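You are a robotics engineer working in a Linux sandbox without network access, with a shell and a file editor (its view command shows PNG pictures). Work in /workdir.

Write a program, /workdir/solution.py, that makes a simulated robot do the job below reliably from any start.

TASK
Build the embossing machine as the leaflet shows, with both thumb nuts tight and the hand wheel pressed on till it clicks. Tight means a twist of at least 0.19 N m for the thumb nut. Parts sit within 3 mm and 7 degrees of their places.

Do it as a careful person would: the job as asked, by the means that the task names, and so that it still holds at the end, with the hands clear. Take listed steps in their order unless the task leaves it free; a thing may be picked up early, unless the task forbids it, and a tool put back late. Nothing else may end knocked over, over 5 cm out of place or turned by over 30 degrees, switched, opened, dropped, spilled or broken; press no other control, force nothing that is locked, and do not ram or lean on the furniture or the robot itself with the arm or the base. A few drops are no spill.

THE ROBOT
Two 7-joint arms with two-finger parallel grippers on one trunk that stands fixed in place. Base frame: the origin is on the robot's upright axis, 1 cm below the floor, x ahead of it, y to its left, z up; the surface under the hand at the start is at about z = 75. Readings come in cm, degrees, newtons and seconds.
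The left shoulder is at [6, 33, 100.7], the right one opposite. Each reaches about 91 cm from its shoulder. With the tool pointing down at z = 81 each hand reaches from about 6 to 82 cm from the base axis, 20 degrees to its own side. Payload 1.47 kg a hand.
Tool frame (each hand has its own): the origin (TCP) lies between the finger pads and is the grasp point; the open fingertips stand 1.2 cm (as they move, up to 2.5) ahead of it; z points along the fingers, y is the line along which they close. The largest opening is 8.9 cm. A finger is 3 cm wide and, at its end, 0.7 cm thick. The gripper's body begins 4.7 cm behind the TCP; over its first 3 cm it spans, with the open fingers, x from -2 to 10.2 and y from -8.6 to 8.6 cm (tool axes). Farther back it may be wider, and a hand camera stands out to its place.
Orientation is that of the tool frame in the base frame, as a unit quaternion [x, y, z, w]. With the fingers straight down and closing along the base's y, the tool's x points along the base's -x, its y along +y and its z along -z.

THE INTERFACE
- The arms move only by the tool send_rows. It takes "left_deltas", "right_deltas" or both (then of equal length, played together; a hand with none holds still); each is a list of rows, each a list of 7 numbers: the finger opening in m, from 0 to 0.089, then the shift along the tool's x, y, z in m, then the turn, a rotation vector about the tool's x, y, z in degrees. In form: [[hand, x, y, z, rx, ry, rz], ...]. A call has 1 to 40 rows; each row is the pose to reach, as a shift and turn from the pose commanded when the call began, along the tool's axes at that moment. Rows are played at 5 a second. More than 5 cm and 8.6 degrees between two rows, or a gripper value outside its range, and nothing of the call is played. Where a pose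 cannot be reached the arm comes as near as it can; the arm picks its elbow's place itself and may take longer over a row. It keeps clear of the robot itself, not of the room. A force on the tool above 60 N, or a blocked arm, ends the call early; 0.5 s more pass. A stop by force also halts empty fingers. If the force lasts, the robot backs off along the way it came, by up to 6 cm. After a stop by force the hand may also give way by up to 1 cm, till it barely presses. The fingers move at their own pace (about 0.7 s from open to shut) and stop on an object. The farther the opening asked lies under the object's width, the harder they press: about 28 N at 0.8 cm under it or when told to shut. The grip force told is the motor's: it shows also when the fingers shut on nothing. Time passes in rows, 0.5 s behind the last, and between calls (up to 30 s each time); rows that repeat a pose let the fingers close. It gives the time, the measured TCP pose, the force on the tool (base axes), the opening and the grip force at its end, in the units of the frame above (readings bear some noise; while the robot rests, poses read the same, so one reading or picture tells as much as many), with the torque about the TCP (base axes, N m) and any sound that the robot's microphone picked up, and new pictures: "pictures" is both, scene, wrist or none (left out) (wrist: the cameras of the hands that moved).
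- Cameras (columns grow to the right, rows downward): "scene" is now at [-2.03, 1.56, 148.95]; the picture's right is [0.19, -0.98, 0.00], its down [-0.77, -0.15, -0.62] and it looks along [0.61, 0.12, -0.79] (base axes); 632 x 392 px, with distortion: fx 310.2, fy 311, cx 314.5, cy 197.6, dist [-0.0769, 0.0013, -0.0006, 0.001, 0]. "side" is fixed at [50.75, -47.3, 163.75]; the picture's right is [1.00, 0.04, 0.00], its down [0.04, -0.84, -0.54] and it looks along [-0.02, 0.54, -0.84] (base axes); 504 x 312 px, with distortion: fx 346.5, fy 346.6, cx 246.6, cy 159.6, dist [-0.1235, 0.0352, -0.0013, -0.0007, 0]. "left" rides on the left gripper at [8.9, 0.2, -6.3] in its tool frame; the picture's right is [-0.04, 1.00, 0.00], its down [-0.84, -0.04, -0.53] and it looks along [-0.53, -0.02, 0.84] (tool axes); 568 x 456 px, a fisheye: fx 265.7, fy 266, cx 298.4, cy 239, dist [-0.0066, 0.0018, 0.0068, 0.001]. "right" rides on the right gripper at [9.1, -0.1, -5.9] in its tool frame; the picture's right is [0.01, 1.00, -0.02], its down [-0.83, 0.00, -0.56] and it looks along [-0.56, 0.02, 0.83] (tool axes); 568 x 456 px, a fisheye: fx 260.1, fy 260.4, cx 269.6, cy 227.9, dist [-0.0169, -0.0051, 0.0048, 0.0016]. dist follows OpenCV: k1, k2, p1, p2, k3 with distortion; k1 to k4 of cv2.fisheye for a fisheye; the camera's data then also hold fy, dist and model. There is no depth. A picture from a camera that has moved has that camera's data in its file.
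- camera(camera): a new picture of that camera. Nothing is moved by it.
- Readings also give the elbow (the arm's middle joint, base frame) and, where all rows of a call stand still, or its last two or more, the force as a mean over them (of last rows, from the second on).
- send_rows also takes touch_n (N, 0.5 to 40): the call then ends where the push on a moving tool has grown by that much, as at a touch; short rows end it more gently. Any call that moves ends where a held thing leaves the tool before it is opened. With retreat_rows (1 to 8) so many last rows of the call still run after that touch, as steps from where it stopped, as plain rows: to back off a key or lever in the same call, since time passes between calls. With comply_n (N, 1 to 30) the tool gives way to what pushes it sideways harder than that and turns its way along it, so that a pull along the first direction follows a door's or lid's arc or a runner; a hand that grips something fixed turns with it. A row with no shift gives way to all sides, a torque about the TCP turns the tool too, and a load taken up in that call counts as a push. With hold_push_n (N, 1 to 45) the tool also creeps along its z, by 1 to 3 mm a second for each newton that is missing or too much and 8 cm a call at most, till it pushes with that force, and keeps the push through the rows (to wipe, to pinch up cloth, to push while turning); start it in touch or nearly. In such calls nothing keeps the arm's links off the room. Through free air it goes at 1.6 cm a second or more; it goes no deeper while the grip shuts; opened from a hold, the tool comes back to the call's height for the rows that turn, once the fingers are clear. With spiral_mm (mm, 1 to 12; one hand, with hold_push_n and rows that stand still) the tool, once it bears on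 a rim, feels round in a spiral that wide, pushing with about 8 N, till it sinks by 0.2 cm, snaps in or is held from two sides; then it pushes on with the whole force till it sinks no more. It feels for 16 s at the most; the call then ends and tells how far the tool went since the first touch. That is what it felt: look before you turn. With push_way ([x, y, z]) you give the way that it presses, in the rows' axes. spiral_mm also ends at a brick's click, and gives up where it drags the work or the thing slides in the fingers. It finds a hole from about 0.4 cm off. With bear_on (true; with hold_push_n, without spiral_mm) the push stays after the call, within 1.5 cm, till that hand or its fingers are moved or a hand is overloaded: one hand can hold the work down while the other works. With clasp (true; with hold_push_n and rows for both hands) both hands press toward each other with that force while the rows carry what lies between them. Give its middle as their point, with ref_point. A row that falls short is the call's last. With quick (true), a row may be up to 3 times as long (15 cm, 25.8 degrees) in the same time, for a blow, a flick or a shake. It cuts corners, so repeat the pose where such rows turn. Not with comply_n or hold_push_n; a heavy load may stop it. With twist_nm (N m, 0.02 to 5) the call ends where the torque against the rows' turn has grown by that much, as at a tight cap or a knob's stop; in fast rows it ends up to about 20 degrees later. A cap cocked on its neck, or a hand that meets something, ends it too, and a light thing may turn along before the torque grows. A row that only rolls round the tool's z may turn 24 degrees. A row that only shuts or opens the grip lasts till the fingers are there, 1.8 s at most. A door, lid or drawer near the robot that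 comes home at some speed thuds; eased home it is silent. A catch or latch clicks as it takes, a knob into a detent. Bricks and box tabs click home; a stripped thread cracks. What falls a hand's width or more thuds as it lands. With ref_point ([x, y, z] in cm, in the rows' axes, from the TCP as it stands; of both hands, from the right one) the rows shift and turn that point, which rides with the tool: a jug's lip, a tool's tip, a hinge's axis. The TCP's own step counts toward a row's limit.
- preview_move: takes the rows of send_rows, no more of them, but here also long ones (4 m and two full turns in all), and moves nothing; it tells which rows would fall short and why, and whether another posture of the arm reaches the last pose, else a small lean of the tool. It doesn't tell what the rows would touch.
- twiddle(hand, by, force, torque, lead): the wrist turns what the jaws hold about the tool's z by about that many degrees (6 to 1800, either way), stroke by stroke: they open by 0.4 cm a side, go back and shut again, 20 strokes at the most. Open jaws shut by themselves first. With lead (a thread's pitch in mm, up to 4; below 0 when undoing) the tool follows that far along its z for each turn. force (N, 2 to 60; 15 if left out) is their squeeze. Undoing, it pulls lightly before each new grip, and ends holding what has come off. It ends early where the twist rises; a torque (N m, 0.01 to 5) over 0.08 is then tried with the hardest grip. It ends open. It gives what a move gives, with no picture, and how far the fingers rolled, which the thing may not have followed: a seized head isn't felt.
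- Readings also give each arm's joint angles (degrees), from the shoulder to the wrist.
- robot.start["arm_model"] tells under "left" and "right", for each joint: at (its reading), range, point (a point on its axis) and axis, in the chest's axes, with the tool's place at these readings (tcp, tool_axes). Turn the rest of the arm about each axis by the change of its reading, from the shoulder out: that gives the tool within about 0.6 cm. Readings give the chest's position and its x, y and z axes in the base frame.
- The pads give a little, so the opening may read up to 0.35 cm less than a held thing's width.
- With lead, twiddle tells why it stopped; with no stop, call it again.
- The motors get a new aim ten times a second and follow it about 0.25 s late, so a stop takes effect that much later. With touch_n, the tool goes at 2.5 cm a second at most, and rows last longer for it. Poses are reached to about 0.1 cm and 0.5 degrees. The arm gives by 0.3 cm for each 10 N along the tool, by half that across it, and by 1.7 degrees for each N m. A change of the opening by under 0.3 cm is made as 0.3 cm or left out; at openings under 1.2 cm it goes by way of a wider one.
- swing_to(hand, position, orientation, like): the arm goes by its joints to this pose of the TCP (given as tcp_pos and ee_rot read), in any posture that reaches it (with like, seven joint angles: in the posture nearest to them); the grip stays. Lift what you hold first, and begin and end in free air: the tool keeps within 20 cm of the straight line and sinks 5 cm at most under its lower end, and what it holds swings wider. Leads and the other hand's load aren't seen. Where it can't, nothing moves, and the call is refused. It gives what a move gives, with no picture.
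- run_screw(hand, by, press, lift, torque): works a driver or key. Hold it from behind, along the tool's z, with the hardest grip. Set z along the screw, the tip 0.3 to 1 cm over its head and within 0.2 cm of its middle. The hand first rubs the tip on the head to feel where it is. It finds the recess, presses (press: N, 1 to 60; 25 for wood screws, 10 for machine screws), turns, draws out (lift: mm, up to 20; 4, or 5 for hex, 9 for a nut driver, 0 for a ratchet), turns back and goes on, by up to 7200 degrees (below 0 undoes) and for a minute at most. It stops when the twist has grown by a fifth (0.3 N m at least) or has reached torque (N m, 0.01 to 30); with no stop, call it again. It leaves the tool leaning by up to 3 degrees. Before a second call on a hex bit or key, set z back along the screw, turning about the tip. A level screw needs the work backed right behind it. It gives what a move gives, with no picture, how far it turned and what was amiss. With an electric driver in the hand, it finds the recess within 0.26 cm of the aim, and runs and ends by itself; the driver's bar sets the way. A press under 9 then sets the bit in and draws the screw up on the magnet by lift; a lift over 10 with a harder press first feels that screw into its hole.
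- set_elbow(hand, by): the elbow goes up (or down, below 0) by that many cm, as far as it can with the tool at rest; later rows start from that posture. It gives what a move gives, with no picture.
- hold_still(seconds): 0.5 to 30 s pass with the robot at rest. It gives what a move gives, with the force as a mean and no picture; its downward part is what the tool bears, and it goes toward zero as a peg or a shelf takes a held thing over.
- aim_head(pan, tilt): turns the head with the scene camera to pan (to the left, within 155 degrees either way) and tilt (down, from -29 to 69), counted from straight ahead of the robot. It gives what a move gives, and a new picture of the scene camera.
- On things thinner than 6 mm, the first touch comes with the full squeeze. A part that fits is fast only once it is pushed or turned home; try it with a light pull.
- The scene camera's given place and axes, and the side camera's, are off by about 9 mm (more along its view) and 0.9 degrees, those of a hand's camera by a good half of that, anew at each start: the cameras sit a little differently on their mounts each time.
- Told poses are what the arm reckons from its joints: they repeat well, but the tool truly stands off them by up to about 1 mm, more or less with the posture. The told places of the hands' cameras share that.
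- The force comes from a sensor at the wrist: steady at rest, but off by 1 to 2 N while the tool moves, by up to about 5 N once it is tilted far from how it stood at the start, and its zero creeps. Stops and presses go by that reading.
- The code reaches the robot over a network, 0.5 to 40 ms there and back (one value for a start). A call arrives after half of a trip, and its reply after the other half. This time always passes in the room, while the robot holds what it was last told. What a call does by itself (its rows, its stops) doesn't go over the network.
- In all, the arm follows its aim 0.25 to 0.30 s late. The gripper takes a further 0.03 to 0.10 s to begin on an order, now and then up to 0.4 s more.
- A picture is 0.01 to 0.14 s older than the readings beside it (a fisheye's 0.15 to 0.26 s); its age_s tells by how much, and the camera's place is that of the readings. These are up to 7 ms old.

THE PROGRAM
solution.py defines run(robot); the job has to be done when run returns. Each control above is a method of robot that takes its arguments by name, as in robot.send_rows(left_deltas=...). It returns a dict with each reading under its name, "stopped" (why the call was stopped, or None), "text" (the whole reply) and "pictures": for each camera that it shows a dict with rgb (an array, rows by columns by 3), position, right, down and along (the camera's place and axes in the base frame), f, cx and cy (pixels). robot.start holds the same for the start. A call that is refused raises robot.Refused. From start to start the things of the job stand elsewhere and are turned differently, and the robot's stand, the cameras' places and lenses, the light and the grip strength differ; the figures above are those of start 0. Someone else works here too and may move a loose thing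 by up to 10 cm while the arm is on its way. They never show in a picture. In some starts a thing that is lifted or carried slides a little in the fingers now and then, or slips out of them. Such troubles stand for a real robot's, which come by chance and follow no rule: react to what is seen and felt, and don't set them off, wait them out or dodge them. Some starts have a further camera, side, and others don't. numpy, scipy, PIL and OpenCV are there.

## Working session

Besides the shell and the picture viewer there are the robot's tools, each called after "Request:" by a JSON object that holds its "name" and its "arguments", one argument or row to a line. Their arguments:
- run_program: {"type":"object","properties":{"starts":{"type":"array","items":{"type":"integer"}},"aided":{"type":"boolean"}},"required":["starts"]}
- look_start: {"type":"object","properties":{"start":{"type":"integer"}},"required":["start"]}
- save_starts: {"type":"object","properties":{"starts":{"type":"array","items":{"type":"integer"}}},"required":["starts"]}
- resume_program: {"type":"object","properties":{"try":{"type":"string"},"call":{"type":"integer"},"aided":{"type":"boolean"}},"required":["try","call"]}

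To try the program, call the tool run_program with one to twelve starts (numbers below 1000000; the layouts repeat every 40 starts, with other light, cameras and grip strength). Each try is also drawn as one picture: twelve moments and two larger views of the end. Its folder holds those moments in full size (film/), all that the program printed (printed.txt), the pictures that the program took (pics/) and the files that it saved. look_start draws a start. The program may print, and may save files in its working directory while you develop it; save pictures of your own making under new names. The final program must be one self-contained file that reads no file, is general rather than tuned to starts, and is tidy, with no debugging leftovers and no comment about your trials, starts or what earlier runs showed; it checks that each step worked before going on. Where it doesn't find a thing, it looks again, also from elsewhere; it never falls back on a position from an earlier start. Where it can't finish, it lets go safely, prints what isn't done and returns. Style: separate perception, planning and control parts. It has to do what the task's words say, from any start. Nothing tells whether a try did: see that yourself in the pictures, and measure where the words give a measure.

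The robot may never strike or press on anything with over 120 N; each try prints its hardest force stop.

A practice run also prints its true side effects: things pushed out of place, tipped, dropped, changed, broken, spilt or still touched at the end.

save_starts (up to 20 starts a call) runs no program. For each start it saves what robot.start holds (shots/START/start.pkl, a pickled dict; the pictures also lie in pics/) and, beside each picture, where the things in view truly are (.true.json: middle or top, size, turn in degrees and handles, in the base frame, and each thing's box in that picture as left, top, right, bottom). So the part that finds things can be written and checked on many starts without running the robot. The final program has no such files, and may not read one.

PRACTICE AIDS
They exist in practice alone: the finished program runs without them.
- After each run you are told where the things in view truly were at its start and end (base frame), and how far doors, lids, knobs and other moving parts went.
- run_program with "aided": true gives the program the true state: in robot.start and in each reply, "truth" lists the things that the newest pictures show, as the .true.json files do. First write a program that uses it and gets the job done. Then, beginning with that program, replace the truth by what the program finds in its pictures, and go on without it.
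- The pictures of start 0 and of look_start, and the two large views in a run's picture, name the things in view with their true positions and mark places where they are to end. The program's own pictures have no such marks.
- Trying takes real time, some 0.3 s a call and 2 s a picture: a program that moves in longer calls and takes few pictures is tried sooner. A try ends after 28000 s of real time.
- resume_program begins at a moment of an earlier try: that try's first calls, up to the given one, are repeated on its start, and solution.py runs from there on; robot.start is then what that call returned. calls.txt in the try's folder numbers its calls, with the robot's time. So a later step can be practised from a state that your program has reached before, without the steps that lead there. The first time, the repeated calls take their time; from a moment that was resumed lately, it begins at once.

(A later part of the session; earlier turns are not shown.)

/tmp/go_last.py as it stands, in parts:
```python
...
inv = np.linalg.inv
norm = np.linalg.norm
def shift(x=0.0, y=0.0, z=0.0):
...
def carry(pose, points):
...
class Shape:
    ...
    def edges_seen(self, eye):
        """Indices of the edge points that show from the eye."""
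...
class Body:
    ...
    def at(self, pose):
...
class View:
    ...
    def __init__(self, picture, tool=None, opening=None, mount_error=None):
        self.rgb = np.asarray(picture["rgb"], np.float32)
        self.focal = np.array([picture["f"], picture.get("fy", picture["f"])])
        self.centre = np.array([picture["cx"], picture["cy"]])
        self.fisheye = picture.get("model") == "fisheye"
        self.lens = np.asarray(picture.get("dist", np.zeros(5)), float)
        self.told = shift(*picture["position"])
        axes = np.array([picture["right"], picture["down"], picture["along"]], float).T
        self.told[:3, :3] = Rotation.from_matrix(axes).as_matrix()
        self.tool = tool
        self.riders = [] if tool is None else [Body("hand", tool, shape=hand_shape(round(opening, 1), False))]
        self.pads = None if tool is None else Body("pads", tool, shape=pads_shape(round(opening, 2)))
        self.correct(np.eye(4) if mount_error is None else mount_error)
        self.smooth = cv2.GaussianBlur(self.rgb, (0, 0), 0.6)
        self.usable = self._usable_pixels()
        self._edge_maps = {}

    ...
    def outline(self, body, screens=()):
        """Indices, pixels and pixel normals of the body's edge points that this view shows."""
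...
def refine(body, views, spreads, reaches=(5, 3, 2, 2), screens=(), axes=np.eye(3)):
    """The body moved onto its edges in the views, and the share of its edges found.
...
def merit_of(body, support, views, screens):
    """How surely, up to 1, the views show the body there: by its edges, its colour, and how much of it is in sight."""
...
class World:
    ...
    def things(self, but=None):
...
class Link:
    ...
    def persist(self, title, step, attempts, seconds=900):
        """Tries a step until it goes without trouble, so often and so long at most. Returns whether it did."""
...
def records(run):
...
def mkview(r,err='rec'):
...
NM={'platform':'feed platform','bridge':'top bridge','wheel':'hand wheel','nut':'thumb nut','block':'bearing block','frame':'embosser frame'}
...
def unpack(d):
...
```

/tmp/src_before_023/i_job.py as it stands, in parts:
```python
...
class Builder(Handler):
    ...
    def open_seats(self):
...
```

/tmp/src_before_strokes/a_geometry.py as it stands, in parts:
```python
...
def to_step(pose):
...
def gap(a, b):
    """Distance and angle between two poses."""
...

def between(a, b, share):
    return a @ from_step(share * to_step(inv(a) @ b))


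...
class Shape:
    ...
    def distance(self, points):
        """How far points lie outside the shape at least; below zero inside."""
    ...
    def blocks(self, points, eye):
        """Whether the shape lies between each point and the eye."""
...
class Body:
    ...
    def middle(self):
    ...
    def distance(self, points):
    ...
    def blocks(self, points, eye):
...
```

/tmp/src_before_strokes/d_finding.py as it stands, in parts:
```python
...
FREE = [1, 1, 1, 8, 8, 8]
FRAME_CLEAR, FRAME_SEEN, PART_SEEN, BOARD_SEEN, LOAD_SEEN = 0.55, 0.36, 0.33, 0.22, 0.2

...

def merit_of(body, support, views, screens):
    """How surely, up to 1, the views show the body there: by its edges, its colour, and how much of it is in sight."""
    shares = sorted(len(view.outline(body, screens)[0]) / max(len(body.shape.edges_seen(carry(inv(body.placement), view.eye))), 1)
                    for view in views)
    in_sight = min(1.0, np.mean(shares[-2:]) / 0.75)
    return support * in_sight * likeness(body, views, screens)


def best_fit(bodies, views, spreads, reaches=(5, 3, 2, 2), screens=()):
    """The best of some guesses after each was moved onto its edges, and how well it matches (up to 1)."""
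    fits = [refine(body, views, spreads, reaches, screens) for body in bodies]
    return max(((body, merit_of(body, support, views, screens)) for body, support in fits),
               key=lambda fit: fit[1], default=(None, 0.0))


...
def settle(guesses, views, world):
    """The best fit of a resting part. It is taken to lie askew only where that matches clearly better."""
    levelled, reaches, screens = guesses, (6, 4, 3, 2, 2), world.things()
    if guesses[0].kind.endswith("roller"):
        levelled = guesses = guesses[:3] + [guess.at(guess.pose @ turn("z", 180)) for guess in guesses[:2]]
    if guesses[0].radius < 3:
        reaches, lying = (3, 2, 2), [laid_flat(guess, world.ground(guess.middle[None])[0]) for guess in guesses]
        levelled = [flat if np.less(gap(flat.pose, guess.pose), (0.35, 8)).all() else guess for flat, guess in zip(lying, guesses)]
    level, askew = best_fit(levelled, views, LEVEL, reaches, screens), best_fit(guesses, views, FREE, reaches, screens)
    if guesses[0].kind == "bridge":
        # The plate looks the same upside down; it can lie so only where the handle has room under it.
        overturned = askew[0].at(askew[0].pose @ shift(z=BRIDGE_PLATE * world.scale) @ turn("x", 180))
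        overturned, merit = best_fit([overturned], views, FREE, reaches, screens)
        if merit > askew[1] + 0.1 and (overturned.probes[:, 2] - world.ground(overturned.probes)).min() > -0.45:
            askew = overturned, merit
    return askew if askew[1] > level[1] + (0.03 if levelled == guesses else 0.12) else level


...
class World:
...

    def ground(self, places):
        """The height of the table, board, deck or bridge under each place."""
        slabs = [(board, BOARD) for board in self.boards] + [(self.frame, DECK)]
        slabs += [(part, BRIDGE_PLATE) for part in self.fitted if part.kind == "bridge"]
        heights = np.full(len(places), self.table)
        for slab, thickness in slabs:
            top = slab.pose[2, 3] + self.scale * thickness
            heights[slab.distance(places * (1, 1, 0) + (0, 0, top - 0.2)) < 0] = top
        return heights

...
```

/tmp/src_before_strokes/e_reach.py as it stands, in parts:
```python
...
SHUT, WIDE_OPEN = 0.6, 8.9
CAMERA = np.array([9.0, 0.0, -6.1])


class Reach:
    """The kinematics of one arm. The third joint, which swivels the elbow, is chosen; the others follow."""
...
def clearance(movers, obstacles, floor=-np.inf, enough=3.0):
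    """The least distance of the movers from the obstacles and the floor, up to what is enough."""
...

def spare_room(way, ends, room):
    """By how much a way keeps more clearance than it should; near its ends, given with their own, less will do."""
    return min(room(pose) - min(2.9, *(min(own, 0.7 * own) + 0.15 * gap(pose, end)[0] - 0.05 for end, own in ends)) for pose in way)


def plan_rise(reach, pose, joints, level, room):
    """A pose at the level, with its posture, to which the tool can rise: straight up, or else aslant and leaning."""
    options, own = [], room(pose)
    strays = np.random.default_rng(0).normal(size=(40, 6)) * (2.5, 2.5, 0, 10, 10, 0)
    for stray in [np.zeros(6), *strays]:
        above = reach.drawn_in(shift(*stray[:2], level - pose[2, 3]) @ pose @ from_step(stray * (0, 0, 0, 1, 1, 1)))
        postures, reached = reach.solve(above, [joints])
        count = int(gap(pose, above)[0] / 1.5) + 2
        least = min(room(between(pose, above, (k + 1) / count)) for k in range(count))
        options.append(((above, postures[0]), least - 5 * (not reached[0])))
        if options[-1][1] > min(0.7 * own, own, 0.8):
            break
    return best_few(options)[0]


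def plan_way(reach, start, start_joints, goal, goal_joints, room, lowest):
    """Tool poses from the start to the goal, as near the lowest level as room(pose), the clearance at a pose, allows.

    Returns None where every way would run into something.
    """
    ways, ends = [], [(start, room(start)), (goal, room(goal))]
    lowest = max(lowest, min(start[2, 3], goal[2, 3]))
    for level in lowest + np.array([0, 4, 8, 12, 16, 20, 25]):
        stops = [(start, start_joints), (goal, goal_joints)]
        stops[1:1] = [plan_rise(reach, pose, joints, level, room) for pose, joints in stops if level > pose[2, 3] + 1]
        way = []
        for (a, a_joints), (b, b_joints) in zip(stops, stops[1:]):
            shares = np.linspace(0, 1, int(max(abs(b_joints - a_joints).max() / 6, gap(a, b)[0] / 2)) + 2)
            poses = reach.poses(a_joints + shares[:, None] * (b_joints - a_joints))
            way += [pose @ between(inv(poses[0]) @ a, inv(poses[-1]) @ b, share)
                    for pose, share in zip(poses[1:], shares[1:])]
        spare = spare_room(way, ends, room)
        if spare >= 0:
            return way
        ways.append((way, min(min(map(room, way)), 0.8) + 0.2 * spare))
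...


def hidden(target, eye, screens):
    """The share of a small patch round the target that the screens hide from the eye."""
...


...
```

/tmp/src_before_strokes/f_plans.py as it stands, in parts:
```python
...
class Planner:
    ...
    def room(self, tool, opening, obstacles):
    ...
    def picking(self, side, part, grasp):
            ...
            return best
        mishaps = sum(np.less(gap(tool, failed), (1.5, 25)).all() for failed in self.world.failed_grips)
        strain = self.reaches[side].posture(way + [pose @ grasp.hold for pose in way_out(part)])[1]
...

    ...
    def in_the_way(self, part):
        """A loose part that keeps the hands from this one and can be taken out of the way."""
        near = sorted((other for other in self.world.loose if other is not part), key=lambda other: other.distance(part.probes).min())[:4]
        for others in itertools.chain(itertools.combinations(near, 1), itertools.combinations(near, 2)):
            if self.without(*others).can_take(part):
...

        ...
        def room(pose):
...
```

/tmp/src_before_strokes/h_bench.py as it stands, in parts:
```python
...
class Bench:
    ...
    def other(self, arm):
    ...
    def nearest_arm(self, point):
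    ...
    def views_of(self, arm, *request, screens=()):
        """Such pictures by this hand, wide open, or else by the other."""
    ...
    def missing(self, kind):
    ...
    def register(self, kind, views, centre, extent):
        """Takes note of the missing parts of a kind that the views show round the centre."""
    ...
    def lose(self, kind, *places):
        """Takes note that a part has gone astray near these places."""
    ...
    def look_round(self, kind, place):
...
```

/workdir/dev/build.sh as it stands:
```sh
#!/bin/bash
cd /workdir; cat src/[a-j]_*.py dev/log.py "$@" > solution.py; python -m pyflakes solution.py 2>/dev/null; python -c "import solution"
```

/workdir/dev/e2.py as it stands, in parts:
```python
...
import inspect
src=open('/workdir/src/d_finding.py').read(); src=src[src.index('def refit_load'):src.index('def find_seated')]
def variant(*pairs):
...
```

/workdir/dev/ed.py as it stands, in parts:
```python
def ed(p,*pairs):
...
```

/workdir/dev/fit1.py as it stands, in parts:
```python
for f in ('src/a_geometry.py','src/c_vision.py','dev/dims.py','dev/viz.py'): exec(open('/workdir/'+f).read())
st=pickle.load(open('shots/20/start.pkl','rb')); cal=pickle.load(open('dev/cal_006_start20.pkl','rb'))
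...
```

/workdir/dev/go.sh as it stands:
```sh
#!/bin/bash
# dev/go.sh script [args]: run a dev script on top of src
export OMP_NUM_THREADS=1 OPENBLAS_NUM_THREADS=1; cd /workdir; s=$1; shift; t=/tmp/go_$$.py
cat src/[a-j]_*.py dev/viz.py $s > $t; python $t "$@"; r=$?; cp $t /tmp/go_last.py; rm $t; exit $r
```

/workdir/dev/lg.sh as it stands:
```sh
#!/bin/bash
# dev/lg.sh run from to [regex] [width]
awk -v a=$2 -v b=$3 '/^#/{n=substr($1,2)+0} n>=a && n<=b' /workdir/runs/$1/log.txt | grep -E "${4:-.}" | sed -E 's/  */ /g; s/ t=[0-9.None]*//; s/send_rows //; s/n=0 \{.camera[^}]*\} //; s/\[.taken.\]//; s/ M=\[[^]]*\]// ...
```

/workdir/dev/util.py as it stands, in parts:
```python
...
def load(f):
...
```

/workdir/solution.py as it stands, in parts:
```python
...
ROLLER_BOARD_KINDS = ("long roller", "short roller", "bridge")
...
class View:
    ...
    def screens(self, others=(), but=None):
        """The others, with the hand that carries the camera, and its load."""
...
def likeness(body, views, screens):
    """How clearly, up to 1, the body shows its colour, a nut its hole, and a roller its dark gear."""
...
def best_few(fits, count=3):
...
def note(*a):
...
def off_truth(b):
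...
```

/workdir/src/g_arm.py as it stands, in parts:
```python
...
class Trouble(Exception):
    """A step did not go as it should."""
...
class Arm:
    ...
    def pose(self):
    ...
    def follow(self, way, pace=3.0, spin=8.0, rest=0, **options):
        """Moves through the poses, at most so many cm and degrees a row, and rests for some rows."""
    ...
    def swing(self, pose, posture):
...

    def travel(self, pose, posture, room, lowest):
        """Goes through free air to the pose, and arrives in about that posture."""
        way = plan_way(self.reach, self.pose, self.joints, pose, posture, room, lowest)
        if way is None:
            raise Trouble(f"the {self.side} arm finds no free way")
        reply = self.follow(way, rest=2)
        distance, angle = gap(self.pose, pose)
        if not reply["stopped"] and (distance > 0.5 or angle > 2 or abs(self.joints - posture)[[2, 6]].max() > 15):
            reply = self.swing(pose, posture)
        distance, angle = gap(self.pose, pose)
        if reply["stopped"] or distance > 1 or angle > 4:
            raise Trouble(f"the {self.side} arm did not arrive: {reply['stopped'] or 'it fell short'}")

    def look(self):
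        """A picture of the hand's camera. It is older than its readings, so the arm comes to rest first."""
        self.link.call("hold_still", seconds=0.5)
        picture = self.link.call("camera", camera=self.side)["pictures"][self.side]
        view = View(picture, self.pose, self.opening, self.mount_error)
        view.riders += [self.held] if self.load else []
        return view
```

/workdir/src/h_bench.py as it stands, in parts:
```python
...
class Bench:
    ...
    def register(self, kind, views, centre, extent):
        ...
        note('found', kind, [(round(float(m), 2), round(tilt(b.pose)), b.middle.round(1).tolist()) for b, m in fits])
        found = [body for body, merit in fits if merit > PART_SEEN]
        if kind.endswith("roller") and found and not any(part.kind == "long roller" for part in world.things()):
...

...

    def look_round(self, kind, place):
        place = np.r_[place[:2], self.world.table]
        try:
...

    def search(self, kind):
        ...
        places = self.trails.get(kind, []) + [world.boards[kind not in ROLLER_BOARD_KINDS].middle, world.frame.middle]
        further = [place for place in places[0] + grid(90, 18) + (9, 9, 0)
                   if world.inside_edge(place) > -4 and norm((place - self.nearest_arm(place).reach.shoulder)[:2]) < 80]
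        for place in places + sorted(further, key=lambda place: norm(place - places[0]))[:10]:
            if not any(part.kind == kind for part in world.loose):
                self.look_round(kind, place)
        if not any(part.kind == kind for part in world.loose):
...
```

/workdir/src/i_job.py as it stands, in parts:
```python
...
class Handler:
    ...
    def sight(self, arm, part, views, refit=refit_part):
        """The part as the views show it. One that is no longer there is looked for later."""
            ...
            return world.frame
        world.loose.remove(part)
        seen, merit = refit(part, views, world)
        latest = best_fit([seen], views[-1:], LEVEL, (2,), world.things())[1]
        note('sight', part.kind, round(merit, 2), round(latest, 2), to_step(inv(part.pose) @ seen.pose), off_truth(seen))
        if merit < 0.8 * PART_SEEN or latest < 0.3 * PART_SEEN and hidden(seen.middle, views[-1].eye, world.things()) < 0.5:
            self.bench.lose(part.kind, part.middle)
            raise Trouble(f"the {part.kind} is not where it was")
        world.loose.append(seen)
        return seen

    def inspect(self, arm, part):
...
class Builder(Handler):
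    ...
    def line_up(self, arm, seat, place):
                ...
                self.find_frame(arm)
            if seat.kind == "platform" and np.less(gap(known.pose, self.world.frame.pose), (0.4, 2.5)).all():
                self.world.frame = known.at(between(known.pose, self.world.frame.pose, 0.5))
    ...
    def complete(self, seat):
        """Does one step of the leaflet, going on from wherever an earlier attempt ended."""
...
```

View /workdir/dev/m.png

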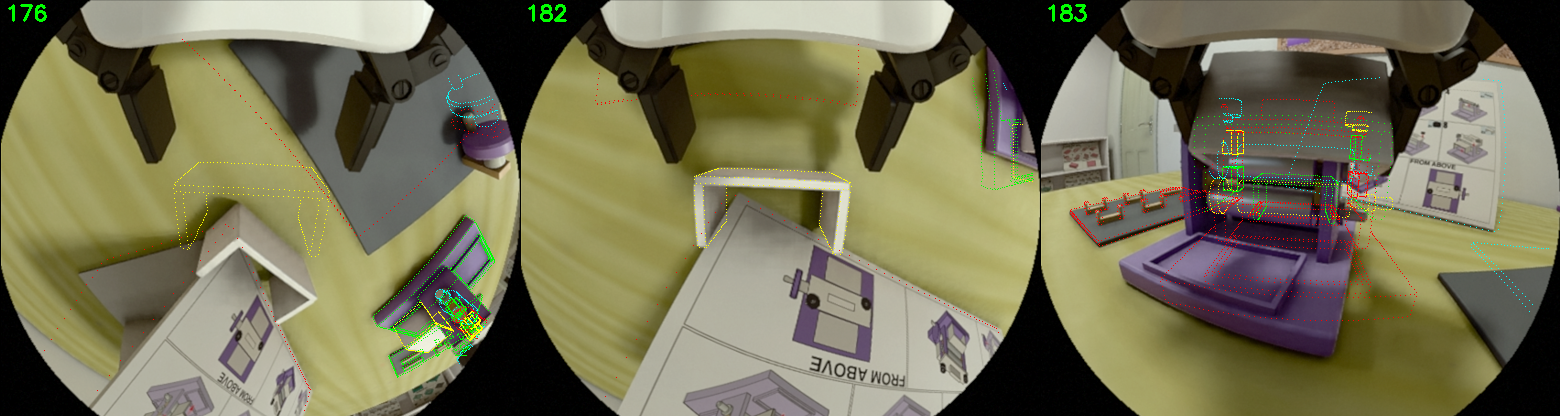

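```bash
cd /workdir && cat > /tmp/st.py <<'E'
rng=np.random.default_rng(0); out=[]
for run in sys.argv[2:]:
    R=records(run)
    for i,r in enumerate(R):
        if r['tool'] is None or not r['state'] or i<16 or i%2: continue
        w=unpack(r['state']); v=None
        if r['state']['arms'][r['tag']]['load']: continue
        for p in w.loose:
            d=norm(p.middle-np.array(r['picture']['position']))
            if d>32: continue
            T=[t for t in r['truth'] if t['name']==NM.get(p.kind,p.kind)]
            if not T: continue
            e=min(norm(p.middle-t['centre']) for t in T)
            if e>.6 and p.kind!='wheel': continue
            v=v or mkview(r); sc=w.things(but=p)
            a=rng.uniform(0,6.28); m=rng.uniform(2,8); neg=p.at(shift(m*np.cos(a),m*np.sin(a))@p.pose)
            for lab,b in ((1,p),(0,neg)):
                n=len(v.outline(b,sc)[0]); share=n/max(len(b.shape.edges_seen(carry(inv(b.placement),v.eye))),1)
                if share<.3: continue
                s,sup=refine(b,[v],[.1,.1,0,0,0,1],(3,2),sc)
                out.append((p.kind,lab,share,d,sup,merit_of(s,sup,[v],sc),run,i))
pickle.dump(out,open(sys.argv[1],'wb'))
E
(dev/go.sh /tmp/st.py /tmp/st1.pkl $(ls runs | grep ^044) &  dev/go.sh /tmp/st.py /tmp/st2.pkl $(ls runs | grep ^041); wait)
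python - <<'E'
import pickle,numpy as np
np.set_printoptions(precision=2,suppress=True)
O=pickle.load(open('/tmp/st1.pkl','rb'))+pickle.load(open('/tmp/st2.pkl','rb'))
for k in sorted({o[0] for o in O}):
  for lo,hi in ((0,20),(20,32)):
    A=np.array([o[1:6] for o in O if o[0]==k and o[2]>.6 and lo<o[3]<=hi]).reshape(-1,5)
    if len(A)<8: continue
    P,N=A[A[:,0]==1],A[A[:,0]==0]
    print(k,lo,len(P),len(N),'sup +',np.percentile(P[:,3],[0,2,10,50]),'-',np.percentile(N[:,3],[50,90,98,100]),'merit +',np.percentile(P[:,4],[0,2,10]),'-',np.percentile(N[:,4],[90,98,100]))
E
```

```text
block 0 355 298 sup + [0.   0.37 0.53 0.66] - [0.04 0.15 0.22 0.33] merit + [0.   0.01 0.49] - [0.02 0.07 0.12]
block 20 104 90 sup + [0.44 0.49 0.58 0.68] - [0.06 0.18 0.22 0.23] merit + [0.43 0.45 0.56] - [0.04 0.09 0.17]
bridge 0 32 30 sup + [0.37 0.5  0.62 0.71] - [0.1  0.16 0.2  0.21] merit + [0.36 0.5  0.61] - [0.03 0.04 0.04]
bridge 20 69 70 sup + [0.61 0.66 0.69 0.81] - [0.12 0.21 0.38 0.44] merit + [0.57 0.59 0.68] - [0.05 0.21 0.33]
long roller 0 20 17 sup + [0.28 0.31 0.45 0.54] - [0.1  0.26 0.26 0.27] merit + [0.28 0.31 0.45] - [0.07 0.21 0.27]
long roller 20 17 17 sup + [0.32 0.34 0.44 0.58] - [0.11 0.22 0.31 0.35] merit + [0.32 0.34 0.44] - [0.22 0.31 0.35]
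nut 0 295 280 sup + [0.2  0.51 0.65 0.82] - [0.05 0.14 0.22 0.8 ] merit + [0.   0.   0.62] - [0.   0.02 0.8 ]
nut 20 220 201 sup + [0.46 0.55 0.65 0.81] - [0.06 0.14 0.21 0.33] merit + [0.   0.   0.06] - [0.   0.03 0.09]
platform 0 308 281 sup + [0.34 0.62 0.71 0.82] - [0.04 0.13 0.23 0.3 ] merit + [0.07 0.44 0.58] - [0.03 0.06 0.15]
platform 20 261 252 sup + [0.47 0.67 0.72 0.82] - [0.07 0.17 0.28 0.53] merit + [0.31 0.37 0.52] - [0.04 0.11 0.21]
short roller 0 35 34 sup + [0.38 0.42 0.47 0.57] - [0.13 0.21 0.25 0.26] merit + [0. 0. 0.] - [0.12 0.17 0.17]
short roller 20 39 37 sup + [0.43 0.45 0.52 0.61] - [0.11 0.24 0.29 0.31] merit + [0.43 0.45 0.52] - [0.13 0.25 0.31]
wheel 0 253 225 sup + [0.03 0.34 0.68 0.79] - [0.06 0.13 0.2  0.29] merit + [0.   0.27 0.56] - [0.03 0.07 0.18]
wheel 20 183 196 sup + [0.01 0.07 0.62 0.79] - [0.07 0.14 0.21 0.27] merit + [0.   0.02 0.45] - [0.04 0.08 0.09]
```

```bash
cd /workdir && cat dev/ed.py && cat > /tmp/e.py <<'E'
from ed import ed
ed('d_finding.py',
('def merit_of(body', 'def best_fit('), '''def share_in_sight(body, view, screens):
    """The share of the body's outline that lies in the view and behind none of the screens."""
    return len(view.outline(body, screens)[0]) / max(len(body.shape.edges_seen(carry(inv(body.placement), view.eye))), 1)


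def merit_of(body, support, views, screens):
    """How surely, up to 1, the views show the body there: by its edges, its colour, and how much of it is in sight."""
    shares = sorted(share_in_sight(body, view, screens) for view in views)
    return support * min(1.0, np.mean(shares[-2:]) / 0.75) * likeness(body, views, screens)


def has_left(part, views, screens):
    """Whether the part's edges are missing in the latest of the views that should show them."""
    clear = [view for view in views if norm(part.middle - view.eye) < 32 and share_in_sight(part, view, screens) > 0.5]
    return bool(clear) and refine(part, clear[-1:], [0.15, 0.15, 0, 0, 0, 2], (3, 2), screens)[1] < PART_GONE


''',
'FRAME_CLEAR, FRAME_SEEN, PART_SEEN, BOARD_SEEN, LOAD_SEEN = 0.55, 0.36, 0.33, 0.22, 0.2',
'FRAME_CLEAR, FRAME_SEEN, PART_SEEN, PART_GONE, BOARD_SEEN, LOAD_SEEN = 0.55, 0.36, 0.33, 0.25, 0.22, 0.2',
'''    def ground(self, places):''', '''    def covered(self, part):
        """Whether a loose part stands over this one."""
        return any(other.blocks(part.middle[None], part.middle + (0, 0, 30))[0] for other in self.loose if other is not part)

    def ground(self, places):''')
ed('e_reach.py',
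'''CAMERA = np.array([9.0, 0.0, -6.1])
''', '''CAMERA = np.array([9.0, 0.0, -6.1])
# A way lists the tool's poses in three legs, and gives the posture in which the crossing ends.
Way = namedtuple("Way", "rise crossing descent posture")
''',
('def plan_way(', 'def hidden('), '''def plan_way(reach, start, goal, room, lowest):
    """The way between two poses, each given with its posture, as near the lowest level as room(pose), the clearance, allows.

    Returns None where every way would run into something.
    """
    def leg(a, a_joints, b, b_joints):
        shares = np.linspace(0, 1, int(max(abs(b_joints - a_joints).max() / 6, gap(a, b)[0] / 2)) + 1 + (a is not b))
        poses = reach.poses(a_joints + shares[:, None] * (b_joints - a_joints))
        return [pose @ between(inv(poses[0]) @ a, inv(poses[-1]) @ b, share) for pose, share in zip(poses[1:], shares[1:])]

    options, ends = [], [(pose, room(pose)) for pose, _ in (start, goal)]
    for level in max(lowest, min(pose[2, 3] for pose, _ in ends)) + np.array([0, 4, 8, 12, 16, 20, 25]):
        near, far = (plan_rise(reach, *stop, level, room) if level > stop[0][2, 3] + 1 else stop for stop in (start, goal))
        way = Way(leg(*start, *near), leg(*near, *far), leg(*far, *goal), far[1])
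        rooms = [(pose, room(pose)) for pose in way.rise + way.crossing + way.descent]
        spare, least = spare_room(rooms, ends), min(free for _, free in rooms)
        if spare >= 0:
            return way
        options.append(((way, least), min(least, 0.8) + 0.2 * spare))
    way, least = best_few(options)[0]
    note('tight way', round(least, 2), round(ends[0][1], 2), round(ends[1][1], 2))
    return way if least > min(0.0, *(free for _, free in ends)) - 0.15 else None


''',
('def spare_room(', 'def plan_rise('), '''def spare_room(way, ends):
    """By how much a way keeps more clearance than it should; near its ends less will do. Both list poses with their clearance."""
    return min(free - min(2.9, *(min(own, 0.7 * own) + 0.15 * gap(pose, end)[0] - 0.05 for end, own in ends)) for pose, free in way)


''')
ed('g_arm.py',
('    def travel(self', '    def look(self'), '''    def travel(self, pose, posture, room, lowest):
        """Goes through free air to the pose. Where rows don't bring it there in about that posture, a swing does."""
        def way_from_here(level):
            way = plan_way(self.reach, (self.pose, self.joints), (pose, posture), room, level)
            if way is None:
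                raise Trouble(f"the {self.side} arm finds no free way")
            return way

        def check(reply):
            if reply["stopped"]:
                raise Trouble(f"the {self.side} arm did not arrive: {reply['stopped']}")

        way = way_from_here(lowest)
        check(self.follow(way.rise + way.crossing + way.descent, rest=2))
        if not near(self.pose, pose, 0.5, 2) or abs(self.joints - posture)[[2, 6]].max() > 15:
            way = way_from_here(lowest + abs(self.joints - posture).max() / 12 - 5)
            if way.rise:
                check(self.follow(way.rise))
            check(self.swing(way.crossing[-1], way.posture))
            if way.descent:
                check(self.follow(way.descent, rest=2))
        if not near(self.pose, pose, 1, 4):
            raise Trouble(f"the {self.side} arm fell short")

''')
ed('e_reach.py', '''        near, far = (plan_rise(reach, *stop, level, room) if level > stop[0][2, 3] + 1 else stop for stop in (start, goal))
        way = Way(leg(*start, *near), leg(*near, *far), leg(*far, *goal), far[1])''', '''        first, last = (plan_rise(reach, *stop, level, room) if level > stop[0][2, 3] + 1 else stop for stop in (start, goal))
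        way = Way(leg(*start, *first), leg(*first, *last), leg(*last, *goal), last[1])''')
ed('a_geometry.py', '''def between(a, b, share):''', '''def near(a, b, distance, angle):
    return bool(np.less(gap(a, b), (distance, angle)).all())


def between(a, b, share):''')
ed('f_plans.py', 'sum(np.less(gap(tool, failed), (1.5, 25)).all() for', 'sum(near(tool, failed, 1.5, 25) for',
'''        near = sorted((other for other in self.world.loose if other is not part), key=lambda other: other.distance(part.probes).min())[:4]
        for others in itertools.chain(itertools.combinations(near, 1), itertools.combinations(near, 2)):''',
'''        close = sorted((other for other in self.world.loose if other is not part), key=lambda other: other.distance(part.probes).min())[:4]
        for others in itertools.chain(itertools.combinations(close, 1), itertools.combinations(close, 2)):''')
ed('d_finding.py', 'np.less(gap(flat.pose, guess.pose), (0.35, 8)).all()', 'near(flat.pose, guess.pose, 0.35, 8)')
ed('i_job.py', 'np.less(gap(known.pose, self.world.frame.pose), (0.4, 2.5)).all()', 'near(known.pose, self.world.frame.pose, 0.4, 2.5)',
('        world.loose.remove(part)\n        seen, merit', '        world.loose.append(seen)\n        return seen'), '''        world.loose.remove(part)
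        self.bench.review(views, part.middle)
        seen, merit = refit(part, views, world)
        note('sight', part.kind, round(merit, 2), to_step(inv(part.pose) @ seen.pose), off_truth(seen))
        if world.covered(part):
            seen = part
        elif merit < 0.8 * PART_SEEN or has_left(seen, views, world.things()):
            self.bench.lose(part.kind, part.middle)
            raise Trouble(f"the {part.kind} is not where it was")
''')
ed('h_bench.py',
'found = [body for body, merit in fits if merit > PART_SEEN]', 'found = [body for body, merit in fits if merit > PART_SEEN * (0.6 if world.covered(body) else 1)]',
('    def look_round(', '        further = ['), '''    def look_round(self, kind, place, slant=25, extent=15, screens=()):
        place = np.r_[place[:2], self.world.table + 1.0]
        try:
            self.register(kind, self.views_of(self.nearest_arm(place), place, (22, 22, 22), slant, 5.0, screens=screens), place, extent)
        except Trouble as trouble:
            print(f"looking for the {kind}: {trouble}")

    def review(self, views, centre):
        """Looks for the loose parts round the centre that the views show to have been moved, the largest first."""
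        for part in sorted(self.world.loose, key=lambda part: -part.radius):
            if norm(part.middle - centre) < part.radius + 10 and has_left(part, views, self.world.things(but=part)):
                note('left its place', part.kind, off_truth(part))
                self.world.loose.remove(part)
                self.trails[part.kind] = [part.middle]
                self.look_round(part.kind, part.middle)

    def search(self, kind):
        """Looks for the parts that went astray; then, until one of this kind is known, under the platforms and all over the table."""
        world = self.world
        while self.astray:
            lost, place = self.astray.pop(0)
            if self.missing(lost):
                self.look_round(lost, place)
        places = self.trails.get(kind, []) + [world.boards[kind not in ROLLER_BOARD_KINDS].middle, world.frame.middle]
''',
('        for place in places + sorted(further', '        if not any(part.kind == kind for part in world.loose):\n            raise'), '''        looks = [(place,) for place in places + sorted(further, key=lambda place: norm(place - places[0]))[:10]]
        if kind in ("block", "nut"):
            looks[len(places):len(places)] = [(part.middle, 60, 5, [part]) for part in world.loose if part.kind == "platform"]
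        for look in looks:
            if not any(part.kind == kind for part in world.loose):
                self.look_round(kind, *look)
''')
E
PYTHONPATH=dev python /tmp/e.py && dev/build.sh && python dev/lint.py solution.py | grep -v "unused local"; sed -n '/def search/,$p' src/h_bench.py; grep -n "plan_way" dev/*.py; ls runs/044_start71/state*
```

```text
def ed(p,*pairs):
    p='/workdir/src/'+p; s=open(p).read()
    for a,b in zip(pairs[::2],pairs[1::2]):
        if isinstance(a,tuple):
            i=s.index(a[0]); j=s.index(a[1],i) if a[1] else len(s); s=s[:i]+b+s[j:]
        else:
            assert s.count(a)==1,(s.count(a),a); s=s.replace(a,b)
    open(p,'w').write(s)
unused: []
attrs? {'SWIVELS', 'SOLVED'}
    def search(self, kind):
        """Looks for the parts that went astray; then, until one of this kind is known, under the platforms and all over the table."""
        world = self.world
        while self.astray:
            lost, place = self.astray.pop(0)
            if self.missing(lost):
                self.look_round(lost, place)
        places = self.trails.get(kind, []) + [world.boards[kind not in ROLLER_BOARD_KINDS].middle, world.frame.middle]
        further = [place for place in places[0] + grid(90, 18) + (9, 9, 0)
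                   if world.inside_edge(place) > -4 and norm((place - self.nearest_arm(place).reach.shoulder)[:2]) < 80]
        looks = [(place,) for place in places + sorted(further, key=lambda place: norm(place - places[0]))[:10]]
        if kind in ("block", "nut"):
            looks[len(places):len(places)] = [(part.middle, 60, 5, [part]) for part in world.loose if part.kind == "platform"]
        for look in looks:
            if not any(part.kind == kind for part in world.loose):
                self.look_round(kind, *look)
        if not any(part.kind == kind for part in world.loose):
            raise Trouble(f"no {kind} is to be seen")


runs/044_start71/state_114.pkl
runs/044_start71/state_120.pkl
runs/044_start71/state_140.pkl
runs/044_start71/state_146.pkl
runs/044_start71/state_169.pkl
runs/044_start71/state_175.pkl
runs/044_start71/state_189.pkl
runs/044_start71/state_196.pkl
runs/044_start71/state_248.pkl
runs/044_start71/state_254.pkl
runs/044_start71/state_409.pkl
runs/044_start71/state_50.pkl
runs/044_start71/state_567.pkl
runs/044_start71/state_714.pkl
runs/044_start71/state_85.pkl
runs/044_start71/state_92.pkl
```

```bash
cd /workdir && cat > /tmp/e.py <<'E'
from ed import ed
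ed('i_job.py', '''        world.loose.remove(part)
        self.bench.review(views, part.middle)
''', '''        self.bench.review_neighbours(part, views)
        world.loose.remove(part)
''')
ed('h_bench.py', ('    def review(', '    def search('), '''    def review_neighbours(self, part, views):
        """Looks for the loose parts round this one that the views show to have been moved, the largest first."""
        world = self.world
        neighbours = [other for other in world.loose if 0 < norm(other.middle - part.middle) < other.radius + 10]
        for other in sorted(neighbours, key=lambda other: -other.radius):
            if has_left(other, views, world.things(but=other)):
                note('left its place', other.kind, off_truth(other))
                world.loose.remove(other)
                self.trails[other.kind] = [other.middle]
                self.look_round(other.kind, other.middle)

''')
E
PYTHONPATH=dev python /tmp/e.py; cat > /tmp/two.py <<'E'
def go(B, *extra):
    B.open_seats = B.open_seats[:2]
    for seat in list(B.open_seats):
        print(B.bench.link.persist(seat.name, lambda: B.complete(seat), 6)); B.tried_place = None
E
dev/resume.sh 044_start71 189 /tmp/two.py
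```

```text
(no output)
```

Request:
{"name": "resume_program", "arguments": {
  "try": "044_start71",
  "call": 189,
  "aided": true
}}

```text
start 71: the program ran to its end; ended at 640 s after 111 calls; force stops 0; side effects: none; picture: runs/046_start71/film.png
truly, at the start (base frame, cm): long roller middle [64.9, 22.2, 77.5], turned -5.0 degrees; short roller middle [71.2, 22.4, 77.5], turned -5.0 degrees; top bridge middle [79.0, 19.2, 77.5], turned -99.0 degrees; bearing block middle [60.2, -28.9, 76.5], turned 76.0 degrees; bearing block middle [47.2, -20.6, 75.9], turned -124.0 degrees; bearing block middle [49.3, -39.9, 76.5], turned 38.0 degrees; bearing block middle [57.1, -39.5, 76.5], turned -35.0 degrees; feed platform middle [65.1, -29.2, 77.4], turned 80.0 degrees; feed platform middle [66.3, -40.5, 77.2], turned -75.0 degrees; thumb nut middle [51.9, -33.9, 76.2], turned 108.0 degrees; thumb nut middle [52.5, -37.9, 76.2], turned -74.0 degrees; hand wheel middle [55.3, -27.0, 78.7], turned 86.0 degrees; embosser frame middle [63.4, -1.7, 80.6], turned -73.0 degrees; fittings board middle [58.3, -32.5, 77.4], turned -94.0 degrees; roller board middle [72.3, 22.0, 76.0], turned -95.0 degrees
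truly, at the end (base frame, cm): long roller middle [60.2, -5.2, 79.3], turned 16.0 degrees; short roller middle [60.0, -4.5, 82.2], turned 16.0 degrees; top bridge middle [78.9, 19.3, 77.5], turned -99.0 degrees; bearing block middle [58.7, 0.0, 83.6], turned 106.0 degrees; bearing block middle [61.4, -9.4, 80.8], turned -72.0 degrees; bearing block middle [58.7, 0.0, 80.8], turned 106.0 degrees; bearing block middle [61.5, -9.4, 83.6], turned -75.0 degrees; feed platform middle [40.1, -45.0, 76.9], turned -60.0 degrees; feed platform middle [66.3, -40.5, 77.2], turned -75.0 degrees; thumb nut middle [51.9, -33.9, 76.2], turned 108.0 degrees; thumb nut middle [52.5, -37.9, 76.2], turned -74.0 degrees; hand wheel middle [55.3, -27.0, 78.6], turned 86.0 degrees; embosser frame middle [60.1, -4.7, 80.6], turned -74.0 degrees; fittings board middle [58.3, -32.5, 77.4], turned -94.0 degrees; roller board middle [72.1, 22.0, 76.0], turned -95.0 degrees; embosser leaflet middle [93.8, -19.7, 88.2], turned -111.0 degrees
True
True
```

```bash
cd /workdir && dev/lg.sh 046_start71 0 400 ">>|swing" 150 | head -40; cat > /tmp/un.py <<'E'
def go(B, *extra):
    w = B.world
    for kind in ('block', 'block'):
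        w.loose.remove([p for p in w.loose if p.kind == kind][0])
    w.loose.remove(min([p for p in w.loose if p.kind == 'platform'], key=lambda p: abs(p.middle[1] + 29)))
    B.bench.look_round('platform', np.array([62, -28, 0.]))
    p = w.loose[-1]
    B.bench.look_round('block', p.middle, 60, 5, [p])
    print([(p.kind, p.middle) for p in w.loose])
E
dev/resume.sh 044_start71 189 /tmp/un.py
```

```text
>> ===== upper bearing block at the gear end call 190 cpu 1
#192 swing_to right n=0 p=[64.1, -30.69, 85.02] F=[1.1, -0.8, 0.1] w=8.84/0.0 q=[1, 28, 2, 99, -1, 53, -151] 
>> left its place platform e [-1.33 -2.67 0.17] yaw 0.3 tilt 0
#202 swing_to right n=0 p=[66.61, -31.3, 88.52] F=[0.5, -0.8, -0.1] w=8.84/0.0 q=[2, 30, -1, 89, 0, 60, 58] 
#206 swing_to right n=0 p=[62.95, -30.59, 88.46] F=[0.9, -0.6, -0.1] w=8.84/0.2 q=[3, 24, 0, 100, 0, 57, 148] 
>> found platform [(0.77, 0, [62.3, -28.6, 77.4])]
>> sight block 0.29 [ -0.16 -0.18 -0.04 0. 0. -85.74] e [-0.23 -0.13 0.1 ] yaw -2.4 tilt 0
#213 swing_to right n=0 p=[63.18, -29.09, 87.3] F=[1.1, -0.5, 0.1] w=8.84/0.1 q=[4, 25, 0, 100, 0, 55, 29] 
>> sight platform 0.84 [-0.02 0.01 -0.06 -0.54 -0.03 0.09] e [-0.06 -0.01 0.08] yaw 0.3 tilt 0
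>> sight platform 0.79 [ 0.01 0.03 -0.02 0.96 -0.02 0.07] e [-0.06 -0.02 0.1 ] yaw 0.2 tilt 0
>> weight platform 0.49
>> load 0.79 [ 0. -0.1 0.01 -0. 0.01 -0.01] e [0.02 0. 0.04] yaw -0.1 tilt 1
>> sight block 0.82 [ 0.01 0.05 -0.18 0.48 -0.16 1.53] e [ 0.02 -0.02 0.25] yaw 0.3 tilt 0
>> sight block 0.78 [ 0.01 0.01 0.08 0.25 -0.57 0.13] e [ 0.02 -0.01 0.17] yaw 0.2 tilt 0
>> weight block 0.34
#243 swing_to right n=0 p=[59.31, -1.96, 91.02] F=[0.9, -0.8, -0.2] w=1.71/27.8 q=[29, 31, 0, 84, 4, 64, 101] 
>> load 0.78 [ 0. 0. -0. 0. 0. 0.] e [0.08 0.02 0.17] yaw -0.4 tilt 1
>> frame 0.84 [ 0.04 -0.01 -0.02 0. 0. -0.02] e [-0. 0.02 0.01] yaw -0.2 tilt 0
>> load 0.71 [ 0. 0. -0. 0. 0. 0.] e [0.06 0.01 0.15] yaw 0.1 tilt 1
>> frame 0.86 [-0.01 -0.03 0.01 0. 0. 0.02] e [0.01 0.04 0.01] yaw -0.2 tilt 0
>> ===== upper bearing block at the gear end hover call 249 cpu 15
>> lower (0, 0) [-0.04 0.05 -0.14]
>> frame 0.83 [ 0.01 0.02 -0.01 0. 0. -0.02] e [0. 0.02 0.01] yaw -0.2 tilt 0
>> sits 0.87 [ 0.1 -0. -0.06] [ 0.14 -1.74 1.83] e [ 0.02 -0.02 0.01] yaw -0.2 tilt 0
>> ===== upper bearing block at the wheel end call 255 cpu 16
>> sight block 0.63 [ 0.04 0.15 0.14 2.82 -2.34 1.37] e [-0.02 0.02 0.17] yaw -0.7 tilt 0
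>> sight block 0.65 [ 0.04 0.01 0.02 0. 0. -0.07] e [-0.05 -0. 0.15] yaw -0.6 tilt 0
>> weight block 0.37
>> load 0.46 [0. 0. 0. 0. 0. 0.] e [-0. -0.04 0.04] yaw -0.7 tilt 0
>> sight block 0.59 [-0.09 -0.05 -0.05 0. 0. 0.13] e [-0.03 -0.04 0.14] yaw -0.5 tilt 0
>> sight block 0.62 [0.01 0.04 0.05 0. 0. 0.87] e [ 0.01 -0.06 0.09] yaw -1.3 tilt 0
>> weight block 0.49
>> load 0.5 [0. 0. 0. 0. 0. 0.] e [0.03 0.03 0.01] yaw -1.3 tilt 0
>> frame 0.82 [-0.02 -0.03 -0.01 0. 0. 0.02] e [0.02 0.05 0.03] yaw -0.2 tilt 0
>> load 0.45 [0. 0. 0. 0. 0. 0.] e [ 0.02 0.02 -0.03] yaw -1.3 tilt 0
>> frame 0.79 [-0.01 -0. 0.01 0. 0. -0.06] e [0.03 0.05 0.02] yaw -0.1 tilt 0
>> ===== upper bearing block at the wheel end hover call 294 cpu 23
>> lower (0, 0) [-0. 0.04 -0.02]
>> frame 0.8 [-0. 0.02 -0. 0. 0. 0.04] e [0.03 0.03 0.02] yaw -0.2 tilt 0
>> sits 0.7 [0.06 0.02 0.09] [-0.38 -1.95 -0.75] e [0.01 0.07 0.02] yaw -1.2 tilt 0
```

Request:
{"name": "resume_program", "arguments": {
  "try": "044_start71",
  "call": 189,
  "aided": true
}}

```text
start 71: the program ran to its end; ended at 479 s after 25 calls; force stops 0; side effects: none; picture: runs/047_start71/film.png
truly, at the start (base frame, cm): long roller middle [64.9, 22.2, 77.5], turned -5.0 degrees; short roller middle [71.2, 22.4, 77.5], turned -5.0 degrees; top bridge middle [79.0, 19.2, 77.5], turned -99.0 degrees; bearing block middle [60.2, -28.9, 76.5], turned 76.0 degrees; bearing block middle [47.2, -20.6, 75.9], turned -124.0 degrees; bearing block middle [49.3, -39.9, 76.5], turned 38.0 degrees; bearing block middle [57.1, -39.5, 76.5], turned -35.0 degrees; feed platform middle [65.1, -29.2, 77.4], turned 80.0 degrees; feed platform middle [66.3, -40.5, 77.2], turned -75.0 degrees; thumb nut middle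 [51.9, -33.9, 76.2], turned 108.0 degrees; thumb nut middle [52.5, -37.9, 76.2], turned -74.0 degrees; hand wheel middle [55.3, -27.0, 78.7], turned 86.0 degrees; embosser frame middle [63.4, -1.7, 80.6], turned -73.0 degrees; fittings board middle [58.3, -32.5, 77.4], turned -94.0 degrees; roller board middle [72.3, 22.0, 76.0], turned -95.0 degrees
truly, at the end (base frame, cm): long roller middle [60.2, -5.2, 79.3], turned 16.0 degrees; short roller middle [60.0, -4.5, 82.2], turned 16.0 degrees; top bridge middle [78.9, 19.3, 77.5], turned -99.0 degrees; bearing block middle [60.2, -28.9, 76.5], turned 76.0 degrees; bearing block middle [61.4, -9.4, 80.8], turned -72.0 degrees; bearing block middle [58.7, 0.0, 80.8], turned 106.0 degrees; bearing block middle [57.1, -39.5, 76.5], turned -35.0 degrees; feed platform middle [62.2, -28.6, 77.4], turned 80.0 degrees; feed platform middle [66.3, -40.5, 77.2], turned -75.0 degrees; thumb nut middle [51.9, -33.9, 76.2], turned 108.0 degrees; thumb nut middle [52.5, -37.9, 76.2], turned -74.0 degrees; hand wheel middle [55.3, -27.0, 78.6], turned 86.0 degrees; fittings board middle [58.3, -32.5, 77.4], turned -94.0 degrees; embosser frame middle [60.1, -4.7, 80.6], turned -74.0 degrees; embosser leaflet middle [93.8, -19.7, 88.2], turned -111.0 degrees
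[('platform', array([ 66.29, -40.49,  76.95])), ('wheel', array([ 55.31, -26.88,  78.48])), ('nut', array([ 51.82, -33.95,  75.99])), ('nut', array([ 52.53, -37.89,  76.22])), ('bridge', array([78.97, 19.29, 77.41])), ('platform', array([ 62.23, -28.62,  77.3 ])), ('block', array([ 59.95, -29.21,  76.38])), ('block', array([ 60.82, -28.84,  76.19]))]
```

```bash
cd /workdir && dev/build.sh
```

```text
(no output)
```

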